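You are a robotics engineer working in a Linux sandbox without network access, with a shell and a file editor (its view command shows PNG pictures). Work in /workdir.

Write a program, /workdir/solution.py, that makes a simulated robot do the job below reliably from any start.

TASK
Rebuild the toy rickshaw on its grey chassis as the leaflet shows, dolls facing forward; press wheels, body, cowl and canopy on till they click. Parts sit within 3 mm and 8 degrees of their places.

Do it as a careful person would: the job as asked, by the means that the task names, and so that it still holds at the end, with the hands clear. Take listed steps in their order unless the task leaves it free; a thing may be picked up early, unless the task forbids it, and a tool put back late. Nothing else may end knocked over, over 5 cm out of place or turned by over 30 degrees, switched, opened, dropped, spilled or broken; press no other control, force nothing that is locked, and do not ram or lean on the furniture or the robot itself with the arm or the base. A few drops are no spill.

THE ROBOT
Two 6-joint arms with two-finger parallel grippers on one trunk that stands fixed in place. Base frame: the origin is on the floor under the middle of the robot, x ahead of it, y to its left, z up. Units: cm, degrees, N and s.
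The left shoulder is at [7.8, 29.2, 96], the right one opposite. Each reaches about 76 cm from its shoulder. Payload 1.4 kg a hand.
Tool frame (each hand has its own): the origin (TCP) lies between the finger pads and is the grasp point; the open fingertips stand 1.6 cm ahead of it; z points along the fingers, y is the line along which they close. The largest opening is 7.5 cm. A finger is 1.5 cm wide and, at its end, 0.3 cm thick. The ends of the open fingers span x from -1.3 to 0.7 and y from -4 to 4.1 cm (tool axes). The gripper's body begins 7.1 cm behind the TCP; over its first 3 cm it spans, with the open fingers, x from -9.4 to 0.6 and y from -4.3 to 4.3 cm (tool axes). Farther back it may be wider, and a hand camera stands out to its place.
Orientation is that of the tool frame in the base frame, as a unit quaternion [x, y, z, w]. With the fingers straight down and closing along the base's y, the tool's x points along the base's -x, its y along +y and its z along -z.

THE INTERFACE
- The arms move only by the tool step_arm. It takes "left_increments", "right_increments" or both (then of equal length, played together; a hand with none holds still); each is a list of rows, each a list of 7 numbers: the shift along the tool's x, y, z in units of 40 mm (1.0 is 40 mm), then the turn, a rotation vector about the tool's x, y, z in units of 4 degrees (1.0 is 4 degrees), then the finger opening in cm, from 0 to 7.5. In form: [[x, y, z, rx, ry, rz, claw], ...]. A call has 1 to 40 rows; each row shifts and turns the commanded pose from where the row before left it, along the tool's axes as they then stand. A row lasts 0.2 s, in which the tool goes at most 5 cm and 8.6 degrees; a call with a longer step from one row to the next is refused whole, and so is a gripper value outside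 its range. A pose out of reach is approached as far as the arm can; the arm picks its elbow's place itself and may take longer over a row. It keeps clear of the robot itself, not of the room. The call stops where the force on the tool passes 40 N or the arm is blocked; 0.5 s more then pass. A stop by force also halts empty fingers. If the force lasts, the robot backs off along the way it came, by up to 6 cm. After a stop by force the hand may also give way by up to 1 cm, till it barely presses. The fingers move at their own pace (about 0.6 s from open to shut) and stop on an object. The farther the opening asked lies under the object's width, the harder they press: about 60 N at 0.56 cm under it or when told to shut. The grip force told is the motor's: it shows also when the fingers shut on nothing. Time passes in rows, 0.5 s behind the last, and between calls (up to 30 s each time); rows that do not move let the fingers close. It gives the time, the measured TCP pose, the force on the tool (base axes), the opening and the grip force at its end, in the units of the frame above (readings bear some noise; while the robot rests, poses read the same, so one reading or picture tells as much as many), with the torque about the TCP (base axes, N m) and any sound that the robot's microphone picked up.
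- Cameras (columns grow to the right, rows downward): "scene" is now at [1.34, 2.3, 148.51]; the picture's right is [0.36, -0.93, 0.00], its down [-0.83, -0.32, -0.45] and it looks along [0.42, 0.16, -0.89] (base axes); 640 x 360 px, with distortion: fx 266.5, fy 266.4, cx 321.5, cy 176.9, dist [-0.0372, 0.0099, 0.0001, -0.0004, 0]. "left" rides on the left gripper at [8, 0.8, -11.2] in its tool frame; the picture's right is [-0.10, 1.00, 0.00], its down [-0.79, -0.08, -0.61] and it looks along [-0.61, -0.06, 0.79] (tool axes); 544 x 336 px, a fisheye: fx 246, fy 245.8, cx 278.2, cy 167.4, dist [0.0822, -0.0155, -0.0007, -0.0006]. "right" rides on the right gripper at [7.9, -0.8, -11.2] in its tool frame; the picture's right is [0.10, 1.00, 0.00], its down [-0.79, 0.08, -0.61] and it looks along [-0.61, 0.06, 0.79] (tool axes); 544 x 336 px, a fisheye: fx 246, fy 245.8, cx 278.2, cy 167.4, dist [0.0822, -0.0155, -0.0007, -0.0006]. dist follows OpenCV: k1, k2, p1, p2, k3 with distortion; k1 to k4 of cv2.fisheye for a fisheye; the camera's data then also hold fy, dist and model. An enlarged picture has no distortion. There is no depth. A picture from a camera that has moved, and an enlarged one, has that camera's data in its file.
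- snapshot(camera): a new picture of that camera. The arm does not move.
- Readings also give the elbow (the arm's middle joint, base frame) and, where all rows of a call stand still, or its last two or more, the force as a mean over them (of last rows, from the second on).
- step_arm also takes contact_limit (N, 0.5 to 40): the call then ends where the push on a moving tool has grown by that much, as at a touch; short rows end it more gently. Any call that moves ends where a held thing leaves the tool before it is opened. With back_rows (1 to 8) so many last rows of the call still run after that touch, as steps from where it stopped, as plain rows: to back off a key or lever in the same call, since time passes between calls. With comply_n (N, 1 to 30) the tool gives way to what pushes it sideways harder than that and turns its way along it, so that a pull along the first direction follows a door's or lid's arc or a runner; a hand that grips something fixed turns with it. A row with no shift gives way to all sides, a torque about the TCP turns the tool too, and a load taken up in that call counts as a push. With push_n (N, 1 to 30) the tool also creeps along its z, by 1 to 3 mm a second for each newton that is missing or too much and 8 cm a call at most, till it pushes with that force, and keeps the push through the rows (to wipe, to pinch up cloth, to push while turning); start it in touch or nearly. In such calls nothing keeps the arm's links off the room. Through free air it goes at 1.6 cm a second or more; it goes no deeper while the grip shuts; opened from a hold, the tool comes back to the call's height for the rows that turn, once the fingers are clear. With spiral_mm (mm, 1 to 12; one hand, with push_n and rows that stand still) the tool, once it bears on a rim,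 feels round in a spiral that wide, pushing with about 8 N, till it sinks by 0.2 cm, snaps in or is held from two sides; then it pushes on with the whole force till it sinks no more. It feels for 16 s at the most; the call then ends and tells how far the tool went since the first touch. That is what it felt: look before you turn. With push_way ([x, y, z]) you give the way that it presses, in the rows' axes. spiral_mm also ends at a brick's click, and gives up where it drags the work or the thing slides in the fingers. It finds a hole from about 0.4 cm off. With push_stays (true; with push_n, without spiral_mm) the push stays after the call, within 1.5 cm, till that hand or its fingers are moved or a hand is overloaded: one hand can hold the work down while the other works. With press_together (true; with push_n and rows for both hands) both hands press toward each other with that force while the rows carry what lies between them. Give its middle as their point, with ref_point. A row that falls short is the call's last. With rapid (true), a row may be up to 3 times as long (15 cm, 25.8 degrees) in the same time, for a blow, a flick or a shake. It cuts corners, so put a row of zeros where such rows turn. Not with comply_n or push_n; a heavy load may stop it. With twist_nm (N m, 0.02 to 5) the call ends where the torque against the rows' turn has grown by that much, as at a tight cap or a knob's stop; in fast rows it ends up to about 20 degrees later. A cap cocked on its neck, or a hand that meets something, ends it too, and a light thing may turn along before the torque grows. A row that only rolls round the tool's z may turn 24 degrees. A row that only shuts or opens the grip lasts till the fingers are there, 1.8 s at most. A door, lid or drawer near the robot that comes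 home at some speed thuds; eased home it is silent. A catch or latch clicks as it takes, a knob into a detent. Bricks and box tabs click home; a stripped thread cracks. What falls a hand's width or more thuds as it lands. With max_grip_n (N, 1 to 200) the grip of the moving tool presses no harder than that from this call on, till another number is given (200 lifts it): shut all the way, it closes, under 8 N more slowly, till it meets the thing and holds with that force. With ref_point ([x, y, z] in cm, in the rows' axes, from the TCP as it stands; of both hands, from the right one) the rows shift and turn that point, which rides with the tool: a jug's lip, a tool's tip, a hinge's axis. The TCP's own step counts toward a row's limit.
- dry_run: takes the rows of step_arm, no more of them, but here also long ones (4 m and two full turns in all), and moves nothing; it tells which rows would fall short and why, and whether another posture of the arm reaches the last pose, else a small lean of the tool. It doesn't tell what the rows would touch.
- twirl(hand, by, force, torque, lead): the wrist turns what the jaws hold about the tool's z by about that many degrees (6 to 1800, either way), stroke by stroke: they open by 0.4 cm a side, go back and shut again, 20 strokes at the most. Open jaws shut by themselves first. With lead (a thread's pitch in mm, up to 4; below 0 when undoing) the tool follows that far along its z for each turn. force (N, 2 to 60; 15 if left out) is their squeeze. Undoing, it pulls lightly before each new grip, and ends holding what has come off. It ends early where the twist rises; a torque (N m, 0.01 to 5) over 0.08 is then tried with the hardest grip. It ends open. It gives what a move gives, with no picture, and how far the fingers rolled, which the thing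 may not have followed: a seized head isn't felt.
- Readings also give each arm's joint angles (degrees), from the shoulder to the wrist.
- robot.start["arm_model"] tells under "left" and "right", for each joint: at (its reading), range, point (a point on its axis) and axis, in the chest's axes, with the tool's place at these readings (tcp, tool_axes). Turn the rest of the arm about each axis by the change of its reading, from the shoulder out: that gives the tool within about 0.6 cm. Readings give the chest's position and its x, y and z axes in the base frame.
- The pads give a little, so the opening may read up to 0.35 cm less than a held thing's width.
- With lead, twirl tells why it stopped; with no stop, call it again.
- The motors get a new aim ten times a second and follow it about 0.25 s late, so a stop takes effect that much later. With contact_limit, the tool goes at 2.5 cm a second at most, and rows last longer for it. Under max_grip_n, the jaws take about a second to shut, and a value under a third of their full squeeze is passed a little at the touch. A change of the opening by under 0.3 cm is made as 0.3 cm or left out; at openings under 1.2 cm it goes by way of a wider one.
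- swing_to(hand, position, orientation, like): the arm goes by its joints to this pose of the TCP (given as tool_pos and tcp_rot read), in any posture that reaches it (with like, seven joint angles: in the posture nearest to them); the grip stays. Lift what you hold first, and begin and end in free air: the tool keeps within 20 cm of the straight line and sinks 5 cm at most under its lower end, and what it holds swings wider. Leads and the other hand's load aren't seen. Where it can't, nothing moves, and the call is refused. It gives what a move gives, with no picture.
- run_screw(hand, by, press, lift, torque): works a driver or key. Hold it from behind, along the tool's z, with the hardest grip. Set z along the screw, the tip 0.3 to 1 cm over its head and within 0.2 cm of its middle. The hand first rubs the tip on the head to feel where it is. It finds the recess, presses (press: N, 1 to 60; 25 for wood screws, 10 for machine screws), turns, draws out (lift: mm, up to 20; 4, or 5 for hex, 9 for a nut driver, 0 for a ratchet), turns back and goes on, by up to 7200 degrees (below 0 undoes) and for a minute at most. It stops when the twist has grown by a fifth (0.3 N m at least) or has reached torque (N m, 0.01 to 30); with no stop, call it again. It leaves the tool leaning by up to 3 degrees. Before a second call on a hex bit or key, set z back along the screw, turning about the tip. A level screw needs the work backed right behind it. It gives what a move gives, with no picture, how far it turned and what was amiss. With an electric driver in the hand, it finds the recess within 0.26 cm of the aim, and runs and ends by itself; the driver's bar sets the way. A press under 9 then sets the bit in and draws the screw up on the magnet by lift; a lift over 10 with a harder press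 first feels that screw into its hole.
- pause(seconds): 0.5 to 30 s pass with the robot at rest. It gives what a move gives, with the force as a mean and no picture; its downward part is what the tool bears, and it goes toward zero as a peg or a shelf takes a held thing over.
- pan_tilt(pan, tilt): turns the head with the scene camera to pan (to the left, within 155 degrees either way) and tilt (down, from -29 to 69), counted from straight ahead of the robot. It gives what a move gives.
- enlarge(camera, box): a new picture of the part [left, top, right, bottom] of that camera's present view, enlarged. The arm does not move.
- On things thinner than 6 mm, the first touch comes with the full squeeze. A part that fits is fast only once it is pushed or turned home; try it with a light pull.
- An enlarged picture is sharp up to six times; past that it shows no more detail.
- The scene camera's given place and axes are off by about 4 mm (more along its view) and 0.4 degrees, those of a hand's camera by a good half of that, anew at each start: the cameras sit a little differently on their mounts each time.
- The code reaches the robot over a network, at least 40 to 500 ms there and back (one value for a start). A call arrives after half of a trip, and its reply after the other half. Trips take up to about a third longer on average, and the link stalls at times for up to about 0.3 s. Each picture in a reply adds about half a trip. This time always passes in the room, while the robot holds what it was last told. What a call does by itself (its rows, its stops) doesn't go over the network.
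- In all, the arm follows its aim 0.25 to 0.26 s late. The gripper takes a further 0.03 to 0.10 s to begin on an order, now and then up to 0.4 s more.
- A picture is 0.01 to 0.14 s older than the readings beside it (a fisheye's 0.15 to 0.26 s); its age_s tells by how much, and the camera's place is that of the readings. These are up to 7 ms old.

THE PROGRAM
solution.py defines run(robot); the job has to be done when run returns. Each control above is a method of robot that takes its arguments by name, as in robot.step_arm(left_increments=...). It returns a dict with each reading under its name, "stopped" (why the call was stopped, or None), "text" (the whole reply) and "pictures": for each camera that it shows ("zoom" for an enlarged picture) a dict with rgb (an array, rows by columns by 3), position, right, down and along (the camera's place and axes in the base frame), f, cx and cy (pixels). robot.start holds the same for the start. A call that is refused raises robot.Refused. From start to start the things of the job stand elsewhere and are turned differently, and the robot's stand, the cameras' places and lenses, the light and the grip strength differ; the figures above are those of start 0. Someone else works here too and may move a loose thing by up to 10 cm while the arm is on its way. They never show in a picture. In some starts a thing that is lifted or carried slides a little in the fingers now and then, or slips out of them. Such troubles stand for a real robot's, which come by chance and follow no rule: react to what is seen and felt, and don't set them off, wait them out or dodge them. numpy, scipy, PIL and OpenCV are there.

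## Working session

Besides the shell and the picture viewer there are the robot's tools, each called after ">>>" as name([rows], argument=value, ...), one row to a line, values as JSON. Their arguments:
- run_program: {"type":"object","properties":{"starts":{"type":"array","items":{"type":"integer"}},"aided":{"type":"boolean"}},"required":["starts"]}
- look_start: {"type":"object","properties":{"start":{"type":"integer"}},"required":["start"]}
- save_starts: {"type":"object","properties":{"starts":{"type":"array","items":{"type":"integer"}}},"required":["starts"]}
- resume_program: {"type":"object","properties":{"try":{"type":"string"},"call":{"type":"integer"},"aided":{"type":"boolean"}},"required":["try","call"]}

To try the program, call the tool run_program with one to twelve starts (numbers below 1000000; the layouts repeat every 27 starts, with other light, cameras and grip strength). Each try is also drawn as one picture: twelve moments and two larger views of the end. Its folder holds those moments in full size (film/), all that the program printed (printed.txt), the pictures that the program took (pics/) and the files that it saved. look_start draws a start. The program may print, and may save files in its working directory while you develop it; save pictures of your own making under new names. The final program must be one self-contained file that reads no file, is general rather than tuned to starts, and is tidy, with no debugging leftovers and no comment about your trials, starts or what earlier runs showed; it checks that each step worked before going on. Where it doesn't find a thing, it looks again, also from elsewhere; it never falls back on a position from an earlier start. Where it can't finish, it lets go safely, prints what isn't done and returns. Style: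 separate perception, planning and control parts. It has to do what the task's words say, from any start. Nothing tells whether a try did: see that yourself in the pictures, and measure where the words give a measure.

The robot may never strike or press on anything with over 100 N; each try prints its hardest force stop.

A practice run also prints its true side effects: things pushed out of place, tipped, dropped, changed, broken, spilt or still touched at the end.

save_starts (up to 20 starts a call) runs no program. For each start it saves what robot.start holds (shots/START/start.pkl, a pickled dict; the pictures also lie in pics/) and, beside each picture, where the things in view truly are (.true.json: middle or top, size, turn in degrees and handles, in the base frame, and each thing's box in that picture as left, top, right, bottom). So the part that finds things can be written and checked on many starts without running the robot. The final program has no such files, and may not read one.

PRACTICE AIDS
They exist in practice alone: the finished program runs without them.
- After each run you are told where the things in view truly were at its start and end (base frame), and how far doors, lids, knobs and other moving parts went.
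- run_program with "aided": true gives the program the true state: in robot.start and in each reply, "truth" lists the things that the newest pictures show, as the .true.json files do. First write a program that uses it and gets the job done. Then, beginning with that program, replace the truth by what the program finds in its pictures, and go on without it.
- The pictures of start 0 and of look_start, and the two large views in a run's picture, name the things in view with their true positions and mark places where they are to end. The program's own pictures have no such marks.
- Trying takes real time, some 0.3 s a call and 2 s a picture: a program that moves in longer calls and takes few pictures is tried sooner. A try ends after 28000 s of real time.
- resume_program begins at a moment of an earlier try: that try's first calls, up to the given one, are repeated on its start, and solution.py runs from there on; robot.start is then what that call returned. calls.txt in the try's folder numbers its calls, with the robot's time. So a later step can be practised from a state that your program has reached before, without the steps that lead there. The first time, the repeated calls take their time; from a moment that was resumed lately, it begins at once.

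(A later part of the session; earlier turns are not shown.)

```bash
cd /workdir; cat src/plan.py
```

```text
import functools
from collections import namedtuple
import numpy as np
from scipy.spatial import cKDTree
from scipy.spatial.distance import cdist
from geo import *
from parts import *


def _hand_spheres():
    """Spheres (x, y, z, radius) in the tool frame that stand for the shut hand, and how each moves as it opens."""
    sections, rows = np.array(FINGER_SECTIONS)[::-1], []
    for z in (1.48, 1.25, 0.95, 0.6, 0.2, -0.25, -0.8, -1.4, -2.1, -2.9, -3.8, -4.8, -5.9):
        xf, a, b, xb, c, d = (np.interp(z, sections[:, 0], column) for column in sections.T[1:])
        for s in np.linspace(0, 1, 4 if z > 0.9 else 6):
            inner, outer = a + s * (c - a), b + s * (d - b)
            radius = (outer - inner) / 2
            x = xf - 0.7 * radius + s * (xb - xf + 1.4 * radius)
            rows += [(x, side * (inner + radius), z, radius - 0.03 * min(z, 0), side / 2) for side in (-1, 1)]
    rows += [(x, y, -7.9, 1.9, 0) for x in np.linspace(-8.2, -0.5, 4) for y in np.linspace(-4.2, 4.2, 5)]
    rows += [(x, 0, -12.2, 1.5, 0) for x in (0, 2, 4, 6)]
    rows = np.array([*rows, (8.75, 0, -12.2, 3.0, 0), (-4.4, 0, -12.5, 4.0, 0), (-4.4, 0, -17, 5.0, 0)])
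    return rows[:, :4], np.outer(rows[:, 4], (0, 1, 0, 0))


HAND, OPENING = _hand_spheres()


def moved(t, spheres):
    points = apply(t, spheres[..., :3])
    return np.concatenate([points, np.broadcast_to(spheres[..., 3:], (*points.shape[:-1], 1))], -1)


def hand_spheres(tools, width):
    return moved(tools, HAND + np.multiply.outer(width, OPENING))


def arm_spheres(hand, tools, joints, width, load=None):
    """Spheres in the room for an arm with its hand and the spheres that ride in it."""
    axes = hand.chain.forward(joints)[1]
    links = np.stack([axes[..., a, :] + s * (axes[..., a + 1, :] - axes[..., a, :])
                      for a in (1, 2) for s in (0.25, 0.5, 0.75, 1)], -2)
    links = np.concatenate([links, np.full_like(links[..., :1], 5.5)], -1)
    return np.concatenate([hand_spheres(tools, width), links, *([] if load is None else [moved(tools, load)])], -2)


def lowest(spheres):
    return (spheres[..., 2] - spheres[..., 3]).min(-1)


def gap_between(spheres, others):
    """The gap between each of some sets of spheres and one other set."""
    flat = spheres.reshape(-1, 4)
    gaps = np.full(len(flat), 9.0)
    low, high = others[:, :3].min(0) - 13, others[:, :3].max(0) + 13
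    near = np.all((flat[:, :3] > low) & (flat[:, :3] < high), 1)
    gaps[near] = (cdist(flat[near, :3], others[:, :3]) - others[:, 3]).min(1) - flat[near, 3]
    return gaps.reshape(spheres.shape[:-1]).min(-1)


def in_batches(function, tools, widths):
    widths = np.broadcast_to(widths, len(tools))
    return np.concatenate([[], *(function(tools[i:i + 100], widths[i:i + 100]) for i in range(0, len(tools), 100))])


def penalty(room, ample, least):
    """The cost of having so much room: none if it is ample, endless under the least."""
    return np.where(room < least, np.inf, 4 * np.clip((ample - room) / (ample - least), 0, 1) ** 2)


def reach_cost(hand, tools, *others):
    """How awkward it is for a hand to reach tool poses, and with each the poses that go with it."""
    return penalty(np.min([hand.solve(t)[1] for t in (tools, *others)], 0), 20, 3)


class Room:
    """What a hand has to keep clear of, as things stand now; with `alone`, the other arm is thought away."""

    def __init__(self, hand, ignore=(), alone=False):
        rig, mate = hand.rig, hand.rig.other(hand)
        self.hand, self.level = hand, rig.level
        self.placed = [(thing.shape, thing.pose) for thing in rig.things if thing.found and thing not in ignore
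                       and thing.holder is not hand and not (alone and thing.holder)]
        self.placed += [(BASE_PLATE, np.eye(4)), (MAST, np.eye(4))]
        self.mate = None if alone else arm_spheres(mate, mate.tool.pose, mate.joints, mate.width)
        self.load = hand.load_spheres()

    def gaps(self, tools, width, load=None, table=True):
        """The least clearance of the arm at each pose, up to 2 cm."""
        spheres = arm_spheres(self.hand, tools, self.hand.solve(tools)[0], width, load)
        flat = spheres[..., :3].reshape(-1, 3)
        low, high = flat.min(0), flat.max(0)
        gaps = [shape.gap(t, spheres) for shape, t in self.placed
                if norm(apply(t, shape.middle) - np.clip(apply(t, shape.middle), low, high)) < shape.reach + 7]
        gaps.append(np.minimum(lowest(spheres) - self.level + (0 if table else 0.7), 2))
        return np.min(gaps if self.mate is None else [*gaps, gap_between(spheres, self.mate)], 0)

    def crowding(self, costs, tools, widths):
        """Adds to the finite costs of grasping at tool poses what the nearness of things costs."""
        costs, open_ = costs.copy(), np.flatnonzero(np.isfinite(costs))
        gaps = functools.partial(self.gaps, table=False)
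        added = penalty(in_batches(gaps, tools[open_], widths[open_] + SPARE), 0.7, 0.02)
        tight = open_[added > 3]
        added[added > 3] = 3 + penalty(in_batches(gaps, tools[tight], widths[tight] + TIGHT), 0.7, -0.03)
        costs[open_] += added
        return costs

    def opening(self, tool, width):
        """How wide the fingers may open about something of this width."""
        return min(7.5, width + np.clip(SPARE + 2 * self.gaps(tool, width + SPARE, table=False) - 0.4, TIGHT, SPARE))

    def route(self, goal, width, margin=1.5):
        """Poses that lead clear of everything to `goal`, or None."""
        hand = self.hand
        start, (end, leeway) = hand.joints, hand.solve(goal)
        if leeway < 0:
            return None
        ends = hand.chain.pose(np.array([start, end]))
        tight, low = self.gaps(ends, width, self.load), self.heights(ends, width)
        for vias in self._detours(start, end):
            corners = [start, *vias, end]
            poses = hand.chain.pose(np.vstack([np.linspace(a, b, 2 + int(np.abs(b - a) @ [1, 1, 0.8, 0.5, 0.4, 0.3] / 3))[1:]
                                               for a, b in zip(corners, corners[1:])]))
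            needs = np.minimum(margin, np.min(tight - 0.1 + 0.2 * cdist(poses[:, :3, 3], ends[:, :3, 3]), 1))
            cruising = np.minimum(5, np.min(low - 2 + 0.5 * cdist(poses[:, :2, 3], ends[:, :2, 3]), 1))
            if np.all(self.heights(poses, width) > cruising) and all(
                    np.all(self.gaps(poses[part], width, self.load) >= needs[part]) for part in (slice(0, None, 6), slice(None))):
                return [*poses[:-1], goal]
        return None

    def heights(self, tools, width):
        """How far the hand and its load are over the table."""
        spheres = [hand_spheres(tools, width), *([] if self.load is None else [moved(tools, self.load)])]
        return lowest(np.concatenate(spheres, -2)) - self.level

    def raised(self, joints, height):
        """Joint angles with the tool higher up, and nearer to the shoulder where it has to be."""
        t = self.hand.chain.pose(joints)
        inward = unit((self.hand.chain.base - t[:3, 3]) * [1, 1, 0])
        found, leeway = self.hand.solve(pose(np.outer([0, 2, 5, 9, 14], inward) + height * UP) @ t)
        return found[np.argmax(leeway > 1)] if leeway.max() > 1 else joints

    def drawn_back(self, joints, distance):
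        found, leeway = self.hand.solve(self.hand.chain.pose(joints) @ shift(z=-distance))
        return found if leeway > 1 else joints

    def _detours(self, start, end):
        yield []
        for way in (3, 7, 14):
            for aside in (self.raised, self.drawn_back):
                first, last = aside(start, way), aside(end, way)
                yield from ([first], [last], [first, last])
        random = np.random.default_rng(0)
        for _ in range(80):
            first, last = (random.choice([self.raised, self.drawn_back])(q, random.uniform(2, 14)) for q in (start, end))
            middle = first + (last - first) * random.uniform(0, 1, 6) + random.normal(0, 1, 6) * [15, 0, 0, 0, 10, 20]
            middle = self.raised(middle + [0, -random.uniform(0, 30), 0, 0, 0, 0], random.uniform(0, 8))
            if self.hand.chain.leeway(middle) > 2:
                yield [first, middle, last]


Grasps = namedtuple("Grasps", "pose width cost")  # tool poses in a thing's frame, with what belongs to each
SPARE, TIGHT = 1.0, 0.45  # by how much the fingers open wider than what they take, with room and without
PAD_GIVE = 0.09  # by how much the opening reads less than what is gripped
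PAD_POINTS = [(0.25, 1.34, 5.0), (0.27, 1.22, 2.0), (-0.1, 1.22, 2.5), (0, 1.05, 1.0), (-0.12, 0.62, 0.3), (-0.25, 0.17, 0.0)]


@functools.lru_cache(maxsize=32)
def grasps_of(shape):
    """Every way to close the fingers on a shape's pinches without touching it elsewhere."""
    poses, widths, costs = [], [], []
    for middle, axis, width, cost in shape.pinches:
        for sign in (1, -1):
            closing = sign * direction(axis)
            first = pose(middle, frame_along(-UP if abs(closing[2]) < 0.5 else (1, 0, 0), closing))
            for x, z, shallowness in PAD_POINTS:
                poses += list(first @ turn("y", np.arange(0, 360, 9)) @ shift(-x, 0, -z))
                widths += [width] * 40
                costs += [cost + shallowness] * 40
    poses, widths, costs = np.array(poses), np.array(widths), np.array(costs)
    free = in_batches(lambda tools, width: shape.gap(np.eye(4), hand_spheres(tools, width + 0.4)), poses, widths) > 0.05
    return Grasps(poses[free], widths[free], costs[free])


def present_grasp(thing):
    """The grasp in which a thing is held. It can be kept, but not be taken anew."""
    return Grasps(inv(thing.local)[None], np.array([thing.holder.width + PAD_GIVE]), np.array([np.inf]))


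def lean(tools):
    """By how many degrees tools point away from straight down."""
    return angle_to(tools[..., :3, 2], -UP)


def visit_costs(hand, shape, grasps, places):
    """For each place and grasp, how awkward it is to have the hand there. At all places the shape lies alike."""
    support = apply(places[0], shape.corners)[:, 2].min()
    least = np.where(np.isfinite(grasps.cost), 0.04, -0.15)
    clear = np.flatnonzero(lowest(hand_spheres(places[0] @ grasps.pose, grasps.width + SPARE)) > support + least)
    costs = np.full((len(places), len(grasps.pose)), np.inf)
    for row, place in zip(costs, places):
        tools = place @ grasps.pose[clear]
        row[clear] = reach_cost(hand, tools, tools @ shift(z=-3), shift(z=2.5) @ tools) + (lean(tools) / 40) ** 2
    return costs


Step = namedtuple("Step", "kind hand grasp width place")


class Ways:
    """Finds the cheapest chain of takes, puts and handovers that ends in a grasp fit for a purpose.
    `purpose(hand, grasps)` gives each grasp's cost for it. A state is a hand together with a grasp."""

    PUT, PASS = 6.0, 16.0

    def __init__(self, rig, thing, purpose, hands):
        self.rig, self.thing, self.hands = rig, thing, hands
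        self.spin, self.holder = thing.free_spin(), thing.holder
        self.grasps = grasps_of(thing.shape)._replace(pose=self.spin @ grasps_of(thing.shape).pose)
        if self.holder:
            self.grasps = Grasps(*map(np.concatenate, zip(self.grasps, present_grasp(thing))))
        self.count = len(self.grasps.pose)
        self.grip_costs = np.concatenate([self.grasps.cost + thing.misses(hand, self.grasps.pose) for hand in hands])
        self.end_costs = np.concatenate([purpose(hand, self.grasps) for hand in hands])
        self.rooms = [Room(hand, thing.members, alone=True) for hand in hands]
        self.places, self.place_costs, self.visits = np.zeros((0, 4, 4)), np.zeros(0), np.zeros((0, len(self.grip_costs)))
        self.handy, self.passes, self.checked = [], None, set()
        if self.holder:
            self.start = np.full(len(self.grip_costs), np.inf)
            self.start[(hands.index(self.holder) + 1) * self.count - 1] = 0
        else:
            self.start = self._crowded(thing.pose, self._visits(thing.pose[None])[0]) + self.grip_costs

    def next_step(self):
        """What to do now; None if there is no way."""
        for widen, good_enough in ((None, self.PUT + 3), (self._add_places, self.PASS + 12), (self._add_passes, np.inf)):
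            if widen:
                widen()
            cost, states, vias = self._cheapest()
            while cost < good_enough and not self._confirm(states, vias):
                cost, states, vias = self._cheapest()
            if cost < good_enough:
                self.cost, self.plan = cost, (states, vias)
                if not self.holder or not vias:
                    return self._step("keep" if self.holder else "take", states[0])
                if vias[0] >= 0:
                    return self._step("put", states[0], self.places[vias[0]])
                return self._step("pass", states[1], self._meeting(*states[:2]))
        return None

    def _step(self, kind, state, place=None):
        hand, grasp = divmod(state, self.count)
        return Step(kind, self.hands[hand], self.grasps.pose[grasp], self.grasps.width[grasp], place)

    def _visits(self, places):
        return np.hstack([visit_costs(hand, self.thing.shape, self.grasps, places) for hand in self.hands])

    def _crowded(self, place, costs):
        return np.concatenate([room.crowding(part, place @ self.grasps.pose, self.grasps.width)
                               for room, part in zip(self.rooms, costs.reshape(len(self.hands), -1))])

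    def _add_places(self):
        for rest, steadiness in self.thing.shape.rests:
            places, costs = free_places(self.rig, self.thing, rest @ inv(self.spin)) if steadiness >= 8 else ([], [])
            if len(places):
                self.places, self.visits = np.r_[self.places, places], np.r_[self.visits, self._visits(places)]
                self.place_costs = np.r_[self.place_costs, costs + self.PUT + penalty(steadiness, 18, 8) / 2]

    def _add_passes(self):
        if len(self.hands) == 2:
            firm = np.flatnonzero(self.grasps.cost < 3.5)
            self.handy = np.union1d(np.random.default_rng(0).permutation(firm)[:500], [self.count - 1])
            along = self.grasps.pose[self.handy, :3, 2]
            self.passes = np.where(along @ along.T < 0.3, self.PASS, np.inf)

    def _cheapest(self):
        """The cost, the states, and between them the places (-1 for a handover) of the best way, as far as known."""
        costs, trail, best, everyone = self.start, [], (np.inf, [], []), np.arange(len(self.start))
        for _ in range(4):
            states, vias = [int(np.argmin(costs + self.end_costs))], []
            if (costs + self.end_costs)[states[0]] < best[0]:
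                cost = (costs + self.end_costs)[states[0]]
                for before, via in trail[::-1]:
                    states, vias = [int(before[states[0]]), *states], [int(via[states[0]]), *vias]
                best = cost, states, vias
            if not len(self.places) or costs.min() + self.PUT >= best[0]:
                break
            putting = self.visits + costs
            taking = self.visits + (putting.min(1) + self.place_costs)[:, None]
            via = taking.argmin(0)
            before, reached = putting.argmin(1)[via], taking[via, everyone]
            for giver in range(2 if len(self.handy) else 0):
                givers, takers = self.handy + giver * self.count, self.handy + (1 - giver) * self.count
                passing = self.passes + costs[givers, None]
                better = passing.min(0) < reached[takers]
                takers = takers[better]
                reached[takers], before[takers], via[takers] = passing.min(0)[better], givers[passing.argmin(0)[better]], -1
            costs = reached + self.grip_costs
            trail.append((before, via))
        return best

    def _confirm(self, states, vias):
        """Looks closer at the first leg that was only thought to be free; tells whether all of them were known."""
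        for giver, taker, via in zip(states, states[1:], vias):
            if via >= 0:
                if via not in self.checked:
                    self.checked.add(via)
                    self.visits[via] = self._crowded(self.places[via], self.visits[via])
                    return False
                continue
            pair = np.searchsorted(self.handy, [giver % self.count, taker % self.count])
            for grasp in pair:
                if (grasp,) not in self.checked:
                    self.checked.add((grasp,))
                    open_ = np.flatnonzero(np.isfinite(self.passes[grasp]))
                    poses, widths, _ = (column[self.handy] for column in self.grasps)
                    gaps = gripper(round(widths[grasp] + 0.4, 1)).gap(poses[grasp], hand_spheres(poses[open_], widths[open_] + 0.5))
                    self.passes[grasp, open_] = self.passes[open_, grasp] = self.PASS + 2 * penalty(gaps, 0.9, 0.15)
                    return False
            if self._meeting(giver, taker) is None:
                self.passes[tuple(pair)] = np.inf
                return False
        return True

    def _meeting(self, *states):
        middle = pose(self.thing.shape.middle)
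        sides = [(step.hand, inv(middle) @ step.grasp, step.width + SPARE) for step in (self._step(None, s) for s in states)]
        found = meeting(self.rig, *sides, 180, self.thing.shape.reach)
        return None if found is None else found[1] @ inv(middle)


def meeting(rig, first, second, slant, reach):
    """A place over the table where two hands can work on one thing, and its cost. Each side is a hand, its tool's
    pose in the frame that is sought, and its opening. That frame's z slants by so many degrees at most."""
    random, count = np.random.default_rng(0), 12000
    turns = turn("z", random.uniform(0, 360, count))
    turns = turns @ turn("x", np.degrees(np.arccos(random.uniform(np.cos(np.radians(slant)), 1, count))))
    turns = turns @ turn("z", random.uniform(0, 360, count))
    offsets = random.uniform((-4, -10, 3), (12, 10, 24), (count, 3))
    frames = pose(rig.site[:3, 3] + offsets) @ turns
    costs = offsets[:, 2] / 4 + norm(offsets[:, :2]) / 8 + 2 * (angle_to(frames[:, :3, 2], UP) / slant) ** 2
    for hand, tool, _ in (first, second):
        frames, costs = frames[np.isfinite(costs)], costs[np.isfinite(costs)]
        costs = costs + 2 * penalty(np.min([hand.solve(frames @ tool @ shift(z=z))[1] for z in (0, -4)], 0), 25, 7)
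    order = np.argsort(costs)[:min(120, np.isfinite(costs).sum())]
    ball = np.array([[0, 0, 0, reach]])
    for batch in (order[start:start + 15] for start in range(0, len(order), 15)):
        gaps = [Room(hand, alone=True).gaps(frames[batch] @ tool, width, moved(inv(tool), ball)) for hand, tool, width in (first, second)]
        for index in batch[np.min(gaps, 0) > 1.8]:
            arms = [arm_spheres(hand, frames[index] @ tool, hand.solve(frames[index] @ tool)[0], width)
                    for hand, tool, width in (first, second)]
            if min(gap_between(a[a[:, 3] > 1.4], b) for a, b in (arms, arms[::-1])) > 0.8:
                return costs[index], frames[index]
    return None


SIGHTS = np.array([turn("z", azimuth) @ turn("y", 90 + dip) for dip in (12, 24, 36, 50, 65, 85)
                   for azimuth in range(0, 360, 15 if dip < 60 else 40)])


def viewpoints(hand, point, wish, distances, room):
    """Free poses of the tool from which its camera sees a point past the fingers, the best first.
    `wish(directions)` tells what each direction of sight costs; the later distances cost more."""
    sights, axes = SIGHTS[:, :3, 2], (SIGHTS @ (turn("z", np.arange(0, 360, 24)) @ turn("y", 21))[:, None])[..., :3, :3]
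    tools = pose(point - np.multiply.outer(distances, sights)[:, None] - axes @ hand.camera.local[:3, 3], axes)
    joints, leeway = hand.solve(tools)
    costs = wish(sights) + penalty(leeway, 15, 3) + np.abs(joints - hand.joints) @ [1, 1, 0.7, 0.5, 0.5, 0.3] / 80
    costs += penalty(tools[..., 0, 3] - hand.chain.base[0], 20, 10)
    costs, tools = (costs + 1.2 * np.arange(len(distances))[:, None, None]).ravel(), tools.reshape(-1, 4, 4)
    order = np.argsort(costs)[:min(1500, np.isfinite(costs).sum())]
    for batch in (order[start:start + 40] for start in range(0, len(order), 40)):
        yield from tools[batch[room.gaps(tools[batch], hand.width, room.load) > 1.7]]


def hidden(points, sights, placed):
    """For each direction of sight, the share of some points that shapes at their poses would hide."""
    lines = points[:, None] - np.multiply.outer(np.arange(1.0, 14, 0.7), sights).transpose(1, 0, 2)[:, None]
    lines = np.concatenate([lines, np.full_like(lines[..., :1], 0.2)], -1)
    return np.mean(np.min([shape.gap(t, lines, 0.1) for shape, t in placed], 0) < 0, 1)


GROUND = np.stack(np.meshgrid(np.arange(14.0, 100), np.arange(-65.0, 95), indexing="ij"), -1)


def on_ground(chart, points):
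    """Looks points up in a chart that has a value for each point of the ground."""
    cells = np.clip(np.rint(points[..., :2] - GROUND[0, 0]).astype(int), 0, np.array(chart.shape) - 1)
    return chart[cells[..., 0], cells[..., 1]]


def free_room(rig, ignore):
    """Charts of how far the table's edge or the nearest thing is, and of where a tray is."""
    points, room, on_tray = np.dstack([GROUND, np.full(rig.ground.shape, rig.level)]), rig.ground, np.zeros(rig.ground.shape, bool)
    for thing in rig.things:
        if thing.found and not thing.holder and thing not in ignore:
            if thing.shape.reach < 15:
                gaps = cKDTree(apply(thing.pose, thing.shape.skin[:, :3])[:, :2]).query(GROUND)[0] - 0.5
            else:
                beyond = np.abs(apply(inv(thing.pose), points)[..., :2]) - thing.shape.high[:2]
                gaps = norm(np.maximum(beyond, 0))
                if thing.shape is TRAY:
                    on_tray |= gaps == 0
                    gaps = np.maximum(gaps, -beyond.max(-1) - 0.8)
            room = np.minimum(room, gaps)
    return room, on_tray


def distances_out(rig, points):
    """How far points lie from each arm's base, along the table."""
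    return np.array([norm((points - hand.chain.base)[..., :2]) for hand in rig.hands])


def free_frames(rig, thing, size, trays):
    """Level frames on the table or a tray, by spot and heading, and the room about a footprint of this half size."""
    room, on_tray = free_room(rig, thing.members)
    spots = GROUND[(room > size.min() + 1) & (trays | ~on_tray)]
    spots = np.column_stack([spots, rig.level + TRAY_FLOOR * on_ground(on_tray, spots)])
    spots = spots[distances_out(rig, spots).min(0) < 56]
    frames = pose(spots)[:, None] @ turn("z", np.arange(0, 360, 20))
    footprint = np.stack(np.meshgrid(*(np.linspace(-s, s, int(s / 1.3) + 2) for s in size), 0), -1).reshape(-1, 3)
    return frames, on_ground(room, apply(frames, footprint)).min(-1)


def free_places(rig, thing, rest):
    """Where a thing can be laid in a rest, and the costs: for each heading, a place for both hands and one for each."""
    frames, room = free_frames(rig, thing, np.abs(apply(rest, thing.shape.corners)[:, :2]).max(0), True)
    stretch = np.maximum(np.abs(distances_out(rig, frames[..., :3, 3]) - 40) - 4, 0) / 3
    costs = penalty(room, 5, 1.2) + norm((frames - rig.site)[..., :3, 3]) / 30
    best = np.zeros(costs.shape, bool)
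    for each in (*stretch, stretch.max(0)) if len(frames) else ():
        best[(costs + each).argmin(0), np.arange(costs.shape[1])] = True
    best &= np.isfinite(costs)
    return frames[best] @ rest, costs[best]


def sites(rig, chassis):
    """Level poses on the bare table for the middle of the vehicle, some for each heading, and their costs."""
    frames, room = free_frames(rig, chassis, np.array([8.2, 3.7]), False)
    distances = distances_out(rig, frames[..., :3, 3])
    costs = 2 * penalty(room, 7, 1.5) + (np.maximum(distances - 46, 0) + np.maximum(34 - distances, 0)).sum(0) / 2
    best = np.isfinite(costs) & (np.argsort(np.argsort(costs, 0), 0) < 8)
    return frames[best], costs[best]
```

```bash
cd /workdir; cat src/steps.py
```

```text
from collections import namedtuple
import numpy as np
from geo import *
from rig import *
from plan import *
from eyes import *


class Seat(namedtuple("Seat", "carrier local depths clicks lead")):
    """A part's place on another thing. It goes in along its own -z and may touch at the given depths before home.
    Down to the last of them it is led so far ahead along the carrier's x, to pass clear of what stands behind it."""

    @property
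    def pose(self):
        return self.carrier.pose @ self.local

    def above(self, height, aside=(0, 0), led=True):
        return self.carrier.pose @ shift(self.lead * led) @ self.local @ shift(*aside, height)

    def offset(self, thing):
        """By how many cm and degrees a thing is off this place."""
        off = inv(self.pose) @ thing.pose
        turns = turn("z", np.arange(0, 360, 360 / (thing.shape.alike or 360)))
        return norm(apply(off, thing.shape.middle) - thing.shape.middle), angle_between(off, turns).min()

    def holds(self, thing):
        cm, degrees = self.offset(thing)
        return thing.found and thing.parent is self.carrier and cm < 0.24 and degrees < 5.5


class Worker:
    """What the hands can do with a thing."""

    def __init__(self, rig, eyes):
        self.rig, self.eyes = rig, eyes

    def go(self, hand, goal, still=0, together=False):
        """Moves a hand through the room. Unless they work together, the other one makes way if it has to."""
        width, room, mate = max(hand.width, hand.claw), Room(hand), self.rig.other(hand)
        arrived = arm_spheres(hand, goal, hand.solve(goal)[0], width, room.load)
        hindered = min(gap_between(arrived, room.mate), 9 if mate.load is None else mate.load.shape.gap(mate.load.pose, arrived, 9)) < 3
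        route = room.route(goal, width) if together or not hindered else None
        if route is None and not together:
            self.make_way(mate, arrived)
            route = Room(hand).route(goal, width)
        if route is None:
            raise Trouble(f"the {hand.side} hand has no free way")
        if hand.move(*route, cm=3 if hand.load else 4, still=still):
            raise Trouble(f"the {hand.side} hand was stopped on its way")

    def make_way(self, hand, spheres):
        outward = np.sign(hand.chain.base[1]) * hand.chain.signs[0]
        room = Room(hand)
        goals = [hand.chain.pose(room.raised(hand.joints + [outward * swing, 0, 0, 0, 0, 0], height))
                 for swing in (15, 30, 45) for height in (1, 6, 14)]
        for goal in [*(goals if hand.load else []), self.parking(hand), *goals]:
            own = arm_spheres(hand, goal, hand.solve(goal)[0], hand.width, room.load)
            if gap_between(own, spheres) > 4 and room.gaps(goal, hand.width, room.load) > 1.5:
                route = room.route(goal, hand.width)
                if route:
                    hand.move(*route)
                    return

    def parking(self, hand):
        x, y, _ = hand.chain.base
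        return shift(x + 20, y + 5 * np.sign(y), self.rig.level + 24) @ turn("y", 180)

    def view(self, hand, point, wish, distances=(18, 22, 27), keep_off=None):
        """Brings a hand's camera to where it sees a point, clear also of some spheres; tells whether it could."""
        room, later = Room(hand), Room(hand)
        if keep_off is not None:
            later.mate = np.vstack([later.mate, keep_off])
        for goal, _ in zip(viewpoints(hand, point, wish, distances, later), range(6)):
            route = room.route(goal, max(hand.width, hand.claw))
            if route and not hand.move(*route, still=3):
                return True
        return False

    def back_off(self, hand, distance=3.5):
        hand.move(hand.tool.pose @ shift(z=-distance), cm=1.5, still=3)

    def hover(self, thing, step):
        """The grasp, drawn back till the fingers are well clear of the thing."""
        backs = step.grasp @ pose(np.outer(-np.arange(3, 8.0), UP))
        clear = thing.shape.gap(np.eye(4), hand_spheres(backs, step.hand.claw)) > 1.2
        return backs[np.argmax(clear) if clear.any() else -1]

    def neighbours(self, thing, within):
        return [other for other in self.rig.things if other.found and other is not thing and not other.holder
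                and other.shape.reach < 10 and norm(other.middle - thing.middle) < within]

    def take(self, thing, step):
        hand = step.hand
        thing.failures.append((hand, step.grasp))
        hand.claw = min(7.5, step.width + 2.4)
        self.go(hand, thing.pose @ self.hover(thing, step), still=3)
        radius = max(thing.shape.reach + 1.5, 5)
        if not self.eyes.measure(hand, [thing, *self.neighbours(thing, radius + 1)], radius=radius)[0]:
            thing.failures.pop()
            thing.found = False
            raise Trouble(f"the {thing.name} is not where it was")
        goal = thing.pose @ step.grasp
        if hand.solve(goal)[1] < 1 or Room(hand, thing.members).gaps(goal, step.width + TIGHT, table=False) < -0.1:
            return
        self.close_in(thing, step)
        thing.attach(hand.tool)
        thing.loosen(spread((0.08, 0.12, 0.05), 2, step.grasp))
        self.know_pinch(thing, step)
        thing.failures.pop()
        hand.move(shift(z=2.5) @ hand.tool.pose, cm=1.2, still=3)
        self.check_hold(thing)

    def close_in(self, thing, step):
        """From hovering to a grip that has the width of the pinch."""
        hand = step.hand
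        hand.claw = opening = Room(hand, thing.members, alone=True).opening(thing.pose @ step.grasp, step.width)
        hand.move(thing.pose @ step.grasp @ shift(z=-2), cm=2, still=3, contact_limit=10)
        self.eyes.measure(hand, [thing])
        goal = thing.pose @ step.grasp
        hand.creep(goal, 0.1, 5)
        if hand.miss(goal) < 0.35:
            hand.grip(0)
            hand.gripped = hand.width
            if abs(hand.width + PAD_GIVE - step.width) < 0.22:
                return
            hand.grip(opening)
        self.back_off(hand, 4.5)
        thing.loosen(spread(0.4, 6, pose(thing.shape.middle)))
        raise Trouble(f"the {thing.name} was not gripped as planned")

    def know_pinch(self, thing, step):
        """The pads have centred the thing between them and turned it square."""
        now = inv(thing.local)
        miss = pose_twist(inv(step.grasp) @ now)
        square = step.grasp @ twist_pose(miss * [1, 0, 1, 0, 1, 0])
        if thing.shape.round:
            axial = pose(square[:3, 3], frame_along(UP, square[:3, 1]))
            self.rig.belief.tell(step.hand.tool, thing, inv(square) @ axial, (1, 0.04, 1), (1, 20, 20), axial)
        else:
            self.rig.belief.tell(step.hand.tool, thing, np.eye(4), (1, 0.04, 1), (1, 20, 1.5), square)

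    def check_hold(self, thing):
        if not self.eyes.measure(thing.holder, [thing])[0]:
            thing.loosen(thing.play(0.3, 6))

    def put(self, thing, step):
        hand = step.hand
        self.go(hand, shift(z=2.5) @ step.place @ inv(thing.local), still=3)
        self.may_have_slid(thing)
        self.check_hold(thing)
        goal = step.place @ inv(thing.local)
        if not hand.creep(shift(z=0.4) @ goal, 0.2, 2) and hand.miss(goal) > 0.65:
            hand.move(shift(z=4) @ hand.tool.pose, cm=1.5)
            self.rig.disturbed = True
            raise Trouble(f"something lies where the {thing.name} was to be put")
        free = hand.force
        for _ in range(6):
            aim = hand.aim
            self.rig.drive({hand: hand.steps_to_aim(shift(z=-0.15) @ aim)})
            if (hand.force - free)[2] > 2:
                break
        self.release(thing, self.rig.table, aim)
        thing.loosen(spread((0.1, 0.1, 0.05), 2, thing.upright_frame()))
        if not self.eyes.measure(hand, [thing])[0]:
            thing.found = False

    def may_have_slid(self, thing):
        thing.loosen(thing.play(0.06, 1.5))

    def release(self, thing, onto, aim):
        hand = thing.holder
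        self.rig.drive({hand: hand.steps_to_aim(aim)})
        thing.attach(onto)
        hand.grip(Room(hand, thing.members, alone=True).opening(hand.tool.pose, hand.width + PAD_GIVE))
        self.back_off(hand)

    def hand_over(self, thing, step):
        giver, taker = thing.holder, step.hand
        self.go(giver, step.place @ inv(thing.local), still=1)
        self.may_have_slid(thing)
        self.check_hold(thing)
        taker.claw = min(7.5, step.width + 2.0)
        thing.failures.append((taker, step.grasp))
        self.go(taker, thing.pose @ self.hover(thing, step), still=3, together=True)
        for hand in (taker, giver):
            self.eyes.measure(hand, [thing, self.rig.other(hand).tool], radius=thing.shape.reach + 3)
        self.close_in(thing, step)
        thing.failures.pop()
        thing.attach(taker.tool)
        giver.grip(giver.width + 0.8)
        self.back_off(giver, 4.5)
        thing.loosen(spread(0.1, 2.5, step.grasp))
        self.check_hold(thing)

    def bring(self, thing, purpose):
        """Gets a thing into a hand, held as a purpose needs it."""
        for _ in range(10):
            if not thing.found:
                raise Trouble(f"the {thing.name} is not where it was put")
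            hands = [hand for hand in self.rig.hands if hand.load in (None, thing)]
            step = Ways(self.rig, thing, purpose, hands).next_step()
            if step is None:
                break
            if step.kind == "keep":
                return step.hand
            {"take": self.take, "put": self.put, "pass": self.hand_over}[step.kind](thing, step)
        return None

    def lay(self, thing, choices):
        """Puts a thing down at the best of some places; tells whether there was a way.
        Each choice holds places at which the thing lies alike, and their costs."""
        places = np.concatenate([places for places, _ in choices])

        def costs(hand, grasps):
            return np.vstack([visit_costs(hand, thing.shape, grasps, places) + extra[:, None] for places, extra in choices])

        hand = self.bring(thing, lambda hand, grasps: costs(hand, grasps).min(0))
        if hand:
            held = present_grasp(thing)
            left = Room(hand, alone=True).crowding(costs(hand, held)[:, 0], places @ held.pose, held.width.repeat(len(places)))
            if np.isfinite(left.min()):
                self.put(thing, Step("put", hand, held.pose[0], held.width[0], places[left.argmin()]))
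                return True
        return False

    def set_aside(self, thing):
        """Puts a thing down on a free spot away from where it is, in whichever steady way it can, and best upright."""
        choices = []
        for rest, steadiness in thing.shape.rests:
            places, costs = free_places(self.rig, thing, rest @ inv(thing.free_spin())) if steadiness >= 8 else ([], [])
            if len(places):
                near = norm(apply(places, thing.shape.middle) - thing.middle) < 12
                choices.append((places, costs + 6 * near + penalty(steadiness, 18, 8) + 3 * (rest[2, 2] < 0.9)))
        if not (choices and self.lay(thing, choices)):
            raise Trouble(f"the {thing.name} can't be put aside")

    def hindrance(self, thing, purpose):
        """A thing in a hand, or a loose one nearby, without which there would be a way."""
        for hand in self.rig.hands:
            if hand.load not in (None, thing):
                return hand.load
        for other in sorted(self.neighbours(thing, 16), key=lambda other: norm(other.middle - thing.middle)):
            if other.parent is self.rig.table and other.members == [other]:
                other.found = False
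                step = Ways(self.rig, thing, purpose, self.rig.hands).next_step()
                other.found = True
                if step:
                    return other
        return None

    def fetch(self, thing, purpose):
        """Like `bring`, but what hinders is first put aside if there is no other way."""
        for _ in range(3):
            hand = self.bring(thing, purpose)
            hindrance = None if hand else self.hindrance(thing, purpose)
            if hindrance is None:
                break
            self.set_aside(hindrance)
        if hand is None:
            thing.found = bool(thing.holder)
            raise Trouble(f"no grasp of the {thing.name} will do")
        return hand

    def look_at_seat(self, hands, thing, seat, also=()):
        point = apply(seat.pose, thing.shape.middle * [1, 1, 0.5] + 0.5 * UP)
        things = [*self.carriers(seat), thing, *also]
        return [self.eyes.measure(hand, things, point, max(thing.shape.reach + 1.5, 5))[things.index(thing)] for hand in hands]

    @staticmethod
    def carriers(seat):
        carrier = seat.carrier
        return [carrier.parent, carrier] if isinstance(carrier.parent, Thing) else [carrier]

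    def line_up(self, thing, seat, nudge):
        """From hovering over its seat, brings a thing to just short of its last touch, guided by both cameras.
        Tells whether it came there freely."""
        hand = thing.holder

        def look():
            if not any(self.look_at_seat([hand, self.rig.other(hand)], thing, seat)):
                hand.move(seat.above(seat.depths[0] + 2.5) @ inv(thing.local), cm=1.5, still=3)
                thing.loosen(thing.play(0.6, 15))
                raise Trouble(f"the {thing.name} is not seen in the hand")

        self.may_have_slid(thing)
        look()
        for depth in seat.depths:
            if not hand.creep(seat.above(depth + 0.35, nudge) @ inv(thing.local), 0.2, 2):
                return False
            for _ in range(3):
                look()
                goal = seat.above(depth + 0.15, nudge, depth > seat.depths[-1]) @ inv(thing.local)
                aside = norm(((goal - hand.tool.pose)[:3, 3] @ seat.pose[:3, :3])[:2])
                if not hand.creep(goal, 0.055):
                    return False
                if aside < 0.15:
                    break
        return True

    def push_home(self, thing, seat, nudge):
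        """Pushes along the seat's axis in small steps and eases off again; tells whether the thing went home.
        A hand that holds the carrier keeps it in its place."""
        hand, holder, rig = thing.holder, seat.carrier.holder, self.rig
        axes, free, clicks = seat.pose[:3, :3], hand.force, rig.clicks
        slack = {who: inv(who.tool.read) @ who.aim for who in (hand, holder) if who}
        anchor, home, push = holder and holder.tool.pose, False, 0
        for _ in range(40):
            *aside, height = (inv(seat.pose) @ thing.pose)[:3, 3]
            steering = 0.7 * (push < 2 and height > seat.depths[-1] - 0.2)
            moves = {hand: hand.steps_to_aim(pose(axes @ (*steering * np.subtract(nudge, aside), -0.2)) @ hand.aim)}
            if holder:
                moves[holder] = holder.steps([anchor], 1.5, 4)
            stopped = rig.drive(moves)
            push, height = (hand.force - free) @ axes[:, 2], (inv(seat.pose) @ thing.pose)[2, 3]
            deep = height < 0.5 * seat.depths[-1]
            home = rig.clicks > clicks if seat.clicks else deep and push > (3 if height < 0.08 else 9)
            if home or stopped or push > (33 if deep else 7):
                break
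        rig.drive({who: who.steps_to_aim(who.tool.read @ rest) for who, rest in slack.items()})
        return home

    def insert(self, thing, seat):
        """Brings a held thing into its seat and lets go of it."""
        hand, clicks, base = thing.holder, self.rig.clicks, self.carriers(seat)[0]
        self.go(hand, seat.above(seat.depths[0] + 1.6) @ inv(thing.local), still=3, together=True)
        for nudge in NUDGES:
            if self.line_up(thing, seat, nudge) and self.push_home(thing, seat, nudge) or seat.clicks and self.rig.clicks > clicks:
                break
            entered = (inv(seat.pose) @ thing.pose)[2, 3] < seat.depths[-1] + 0.1
            way = [seat.above(seat.depths[-1] + 0.3, led=False), seat.above(seat.depths[0] + 0.9)]
            hand.move(*(way[0 if entered else 1:] @ inv(thing.local)), cm=1, still=3)
            base.loosen(spread((0.08, 0.08, 0.02), (0.3, 0.3, 1), inv(base.pose) @ pose(seat.pose[:3, 3])))
        else:
            thing.failures.append((hand, inv(thing.local)))
            raise Trouble(f"the {thing.name} does not go home")
        self.release(thing, seat.carrier, hand.aim)
        base.loosen(spread(0.08, (0.3, 0.3, 1), inv(base.pose) @ seat.pose))


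NUDGES = [(0, 0), (0, 0), (0.08, 0), (-0.08, 0), (0, 0.08), (0, -0.08)]
```

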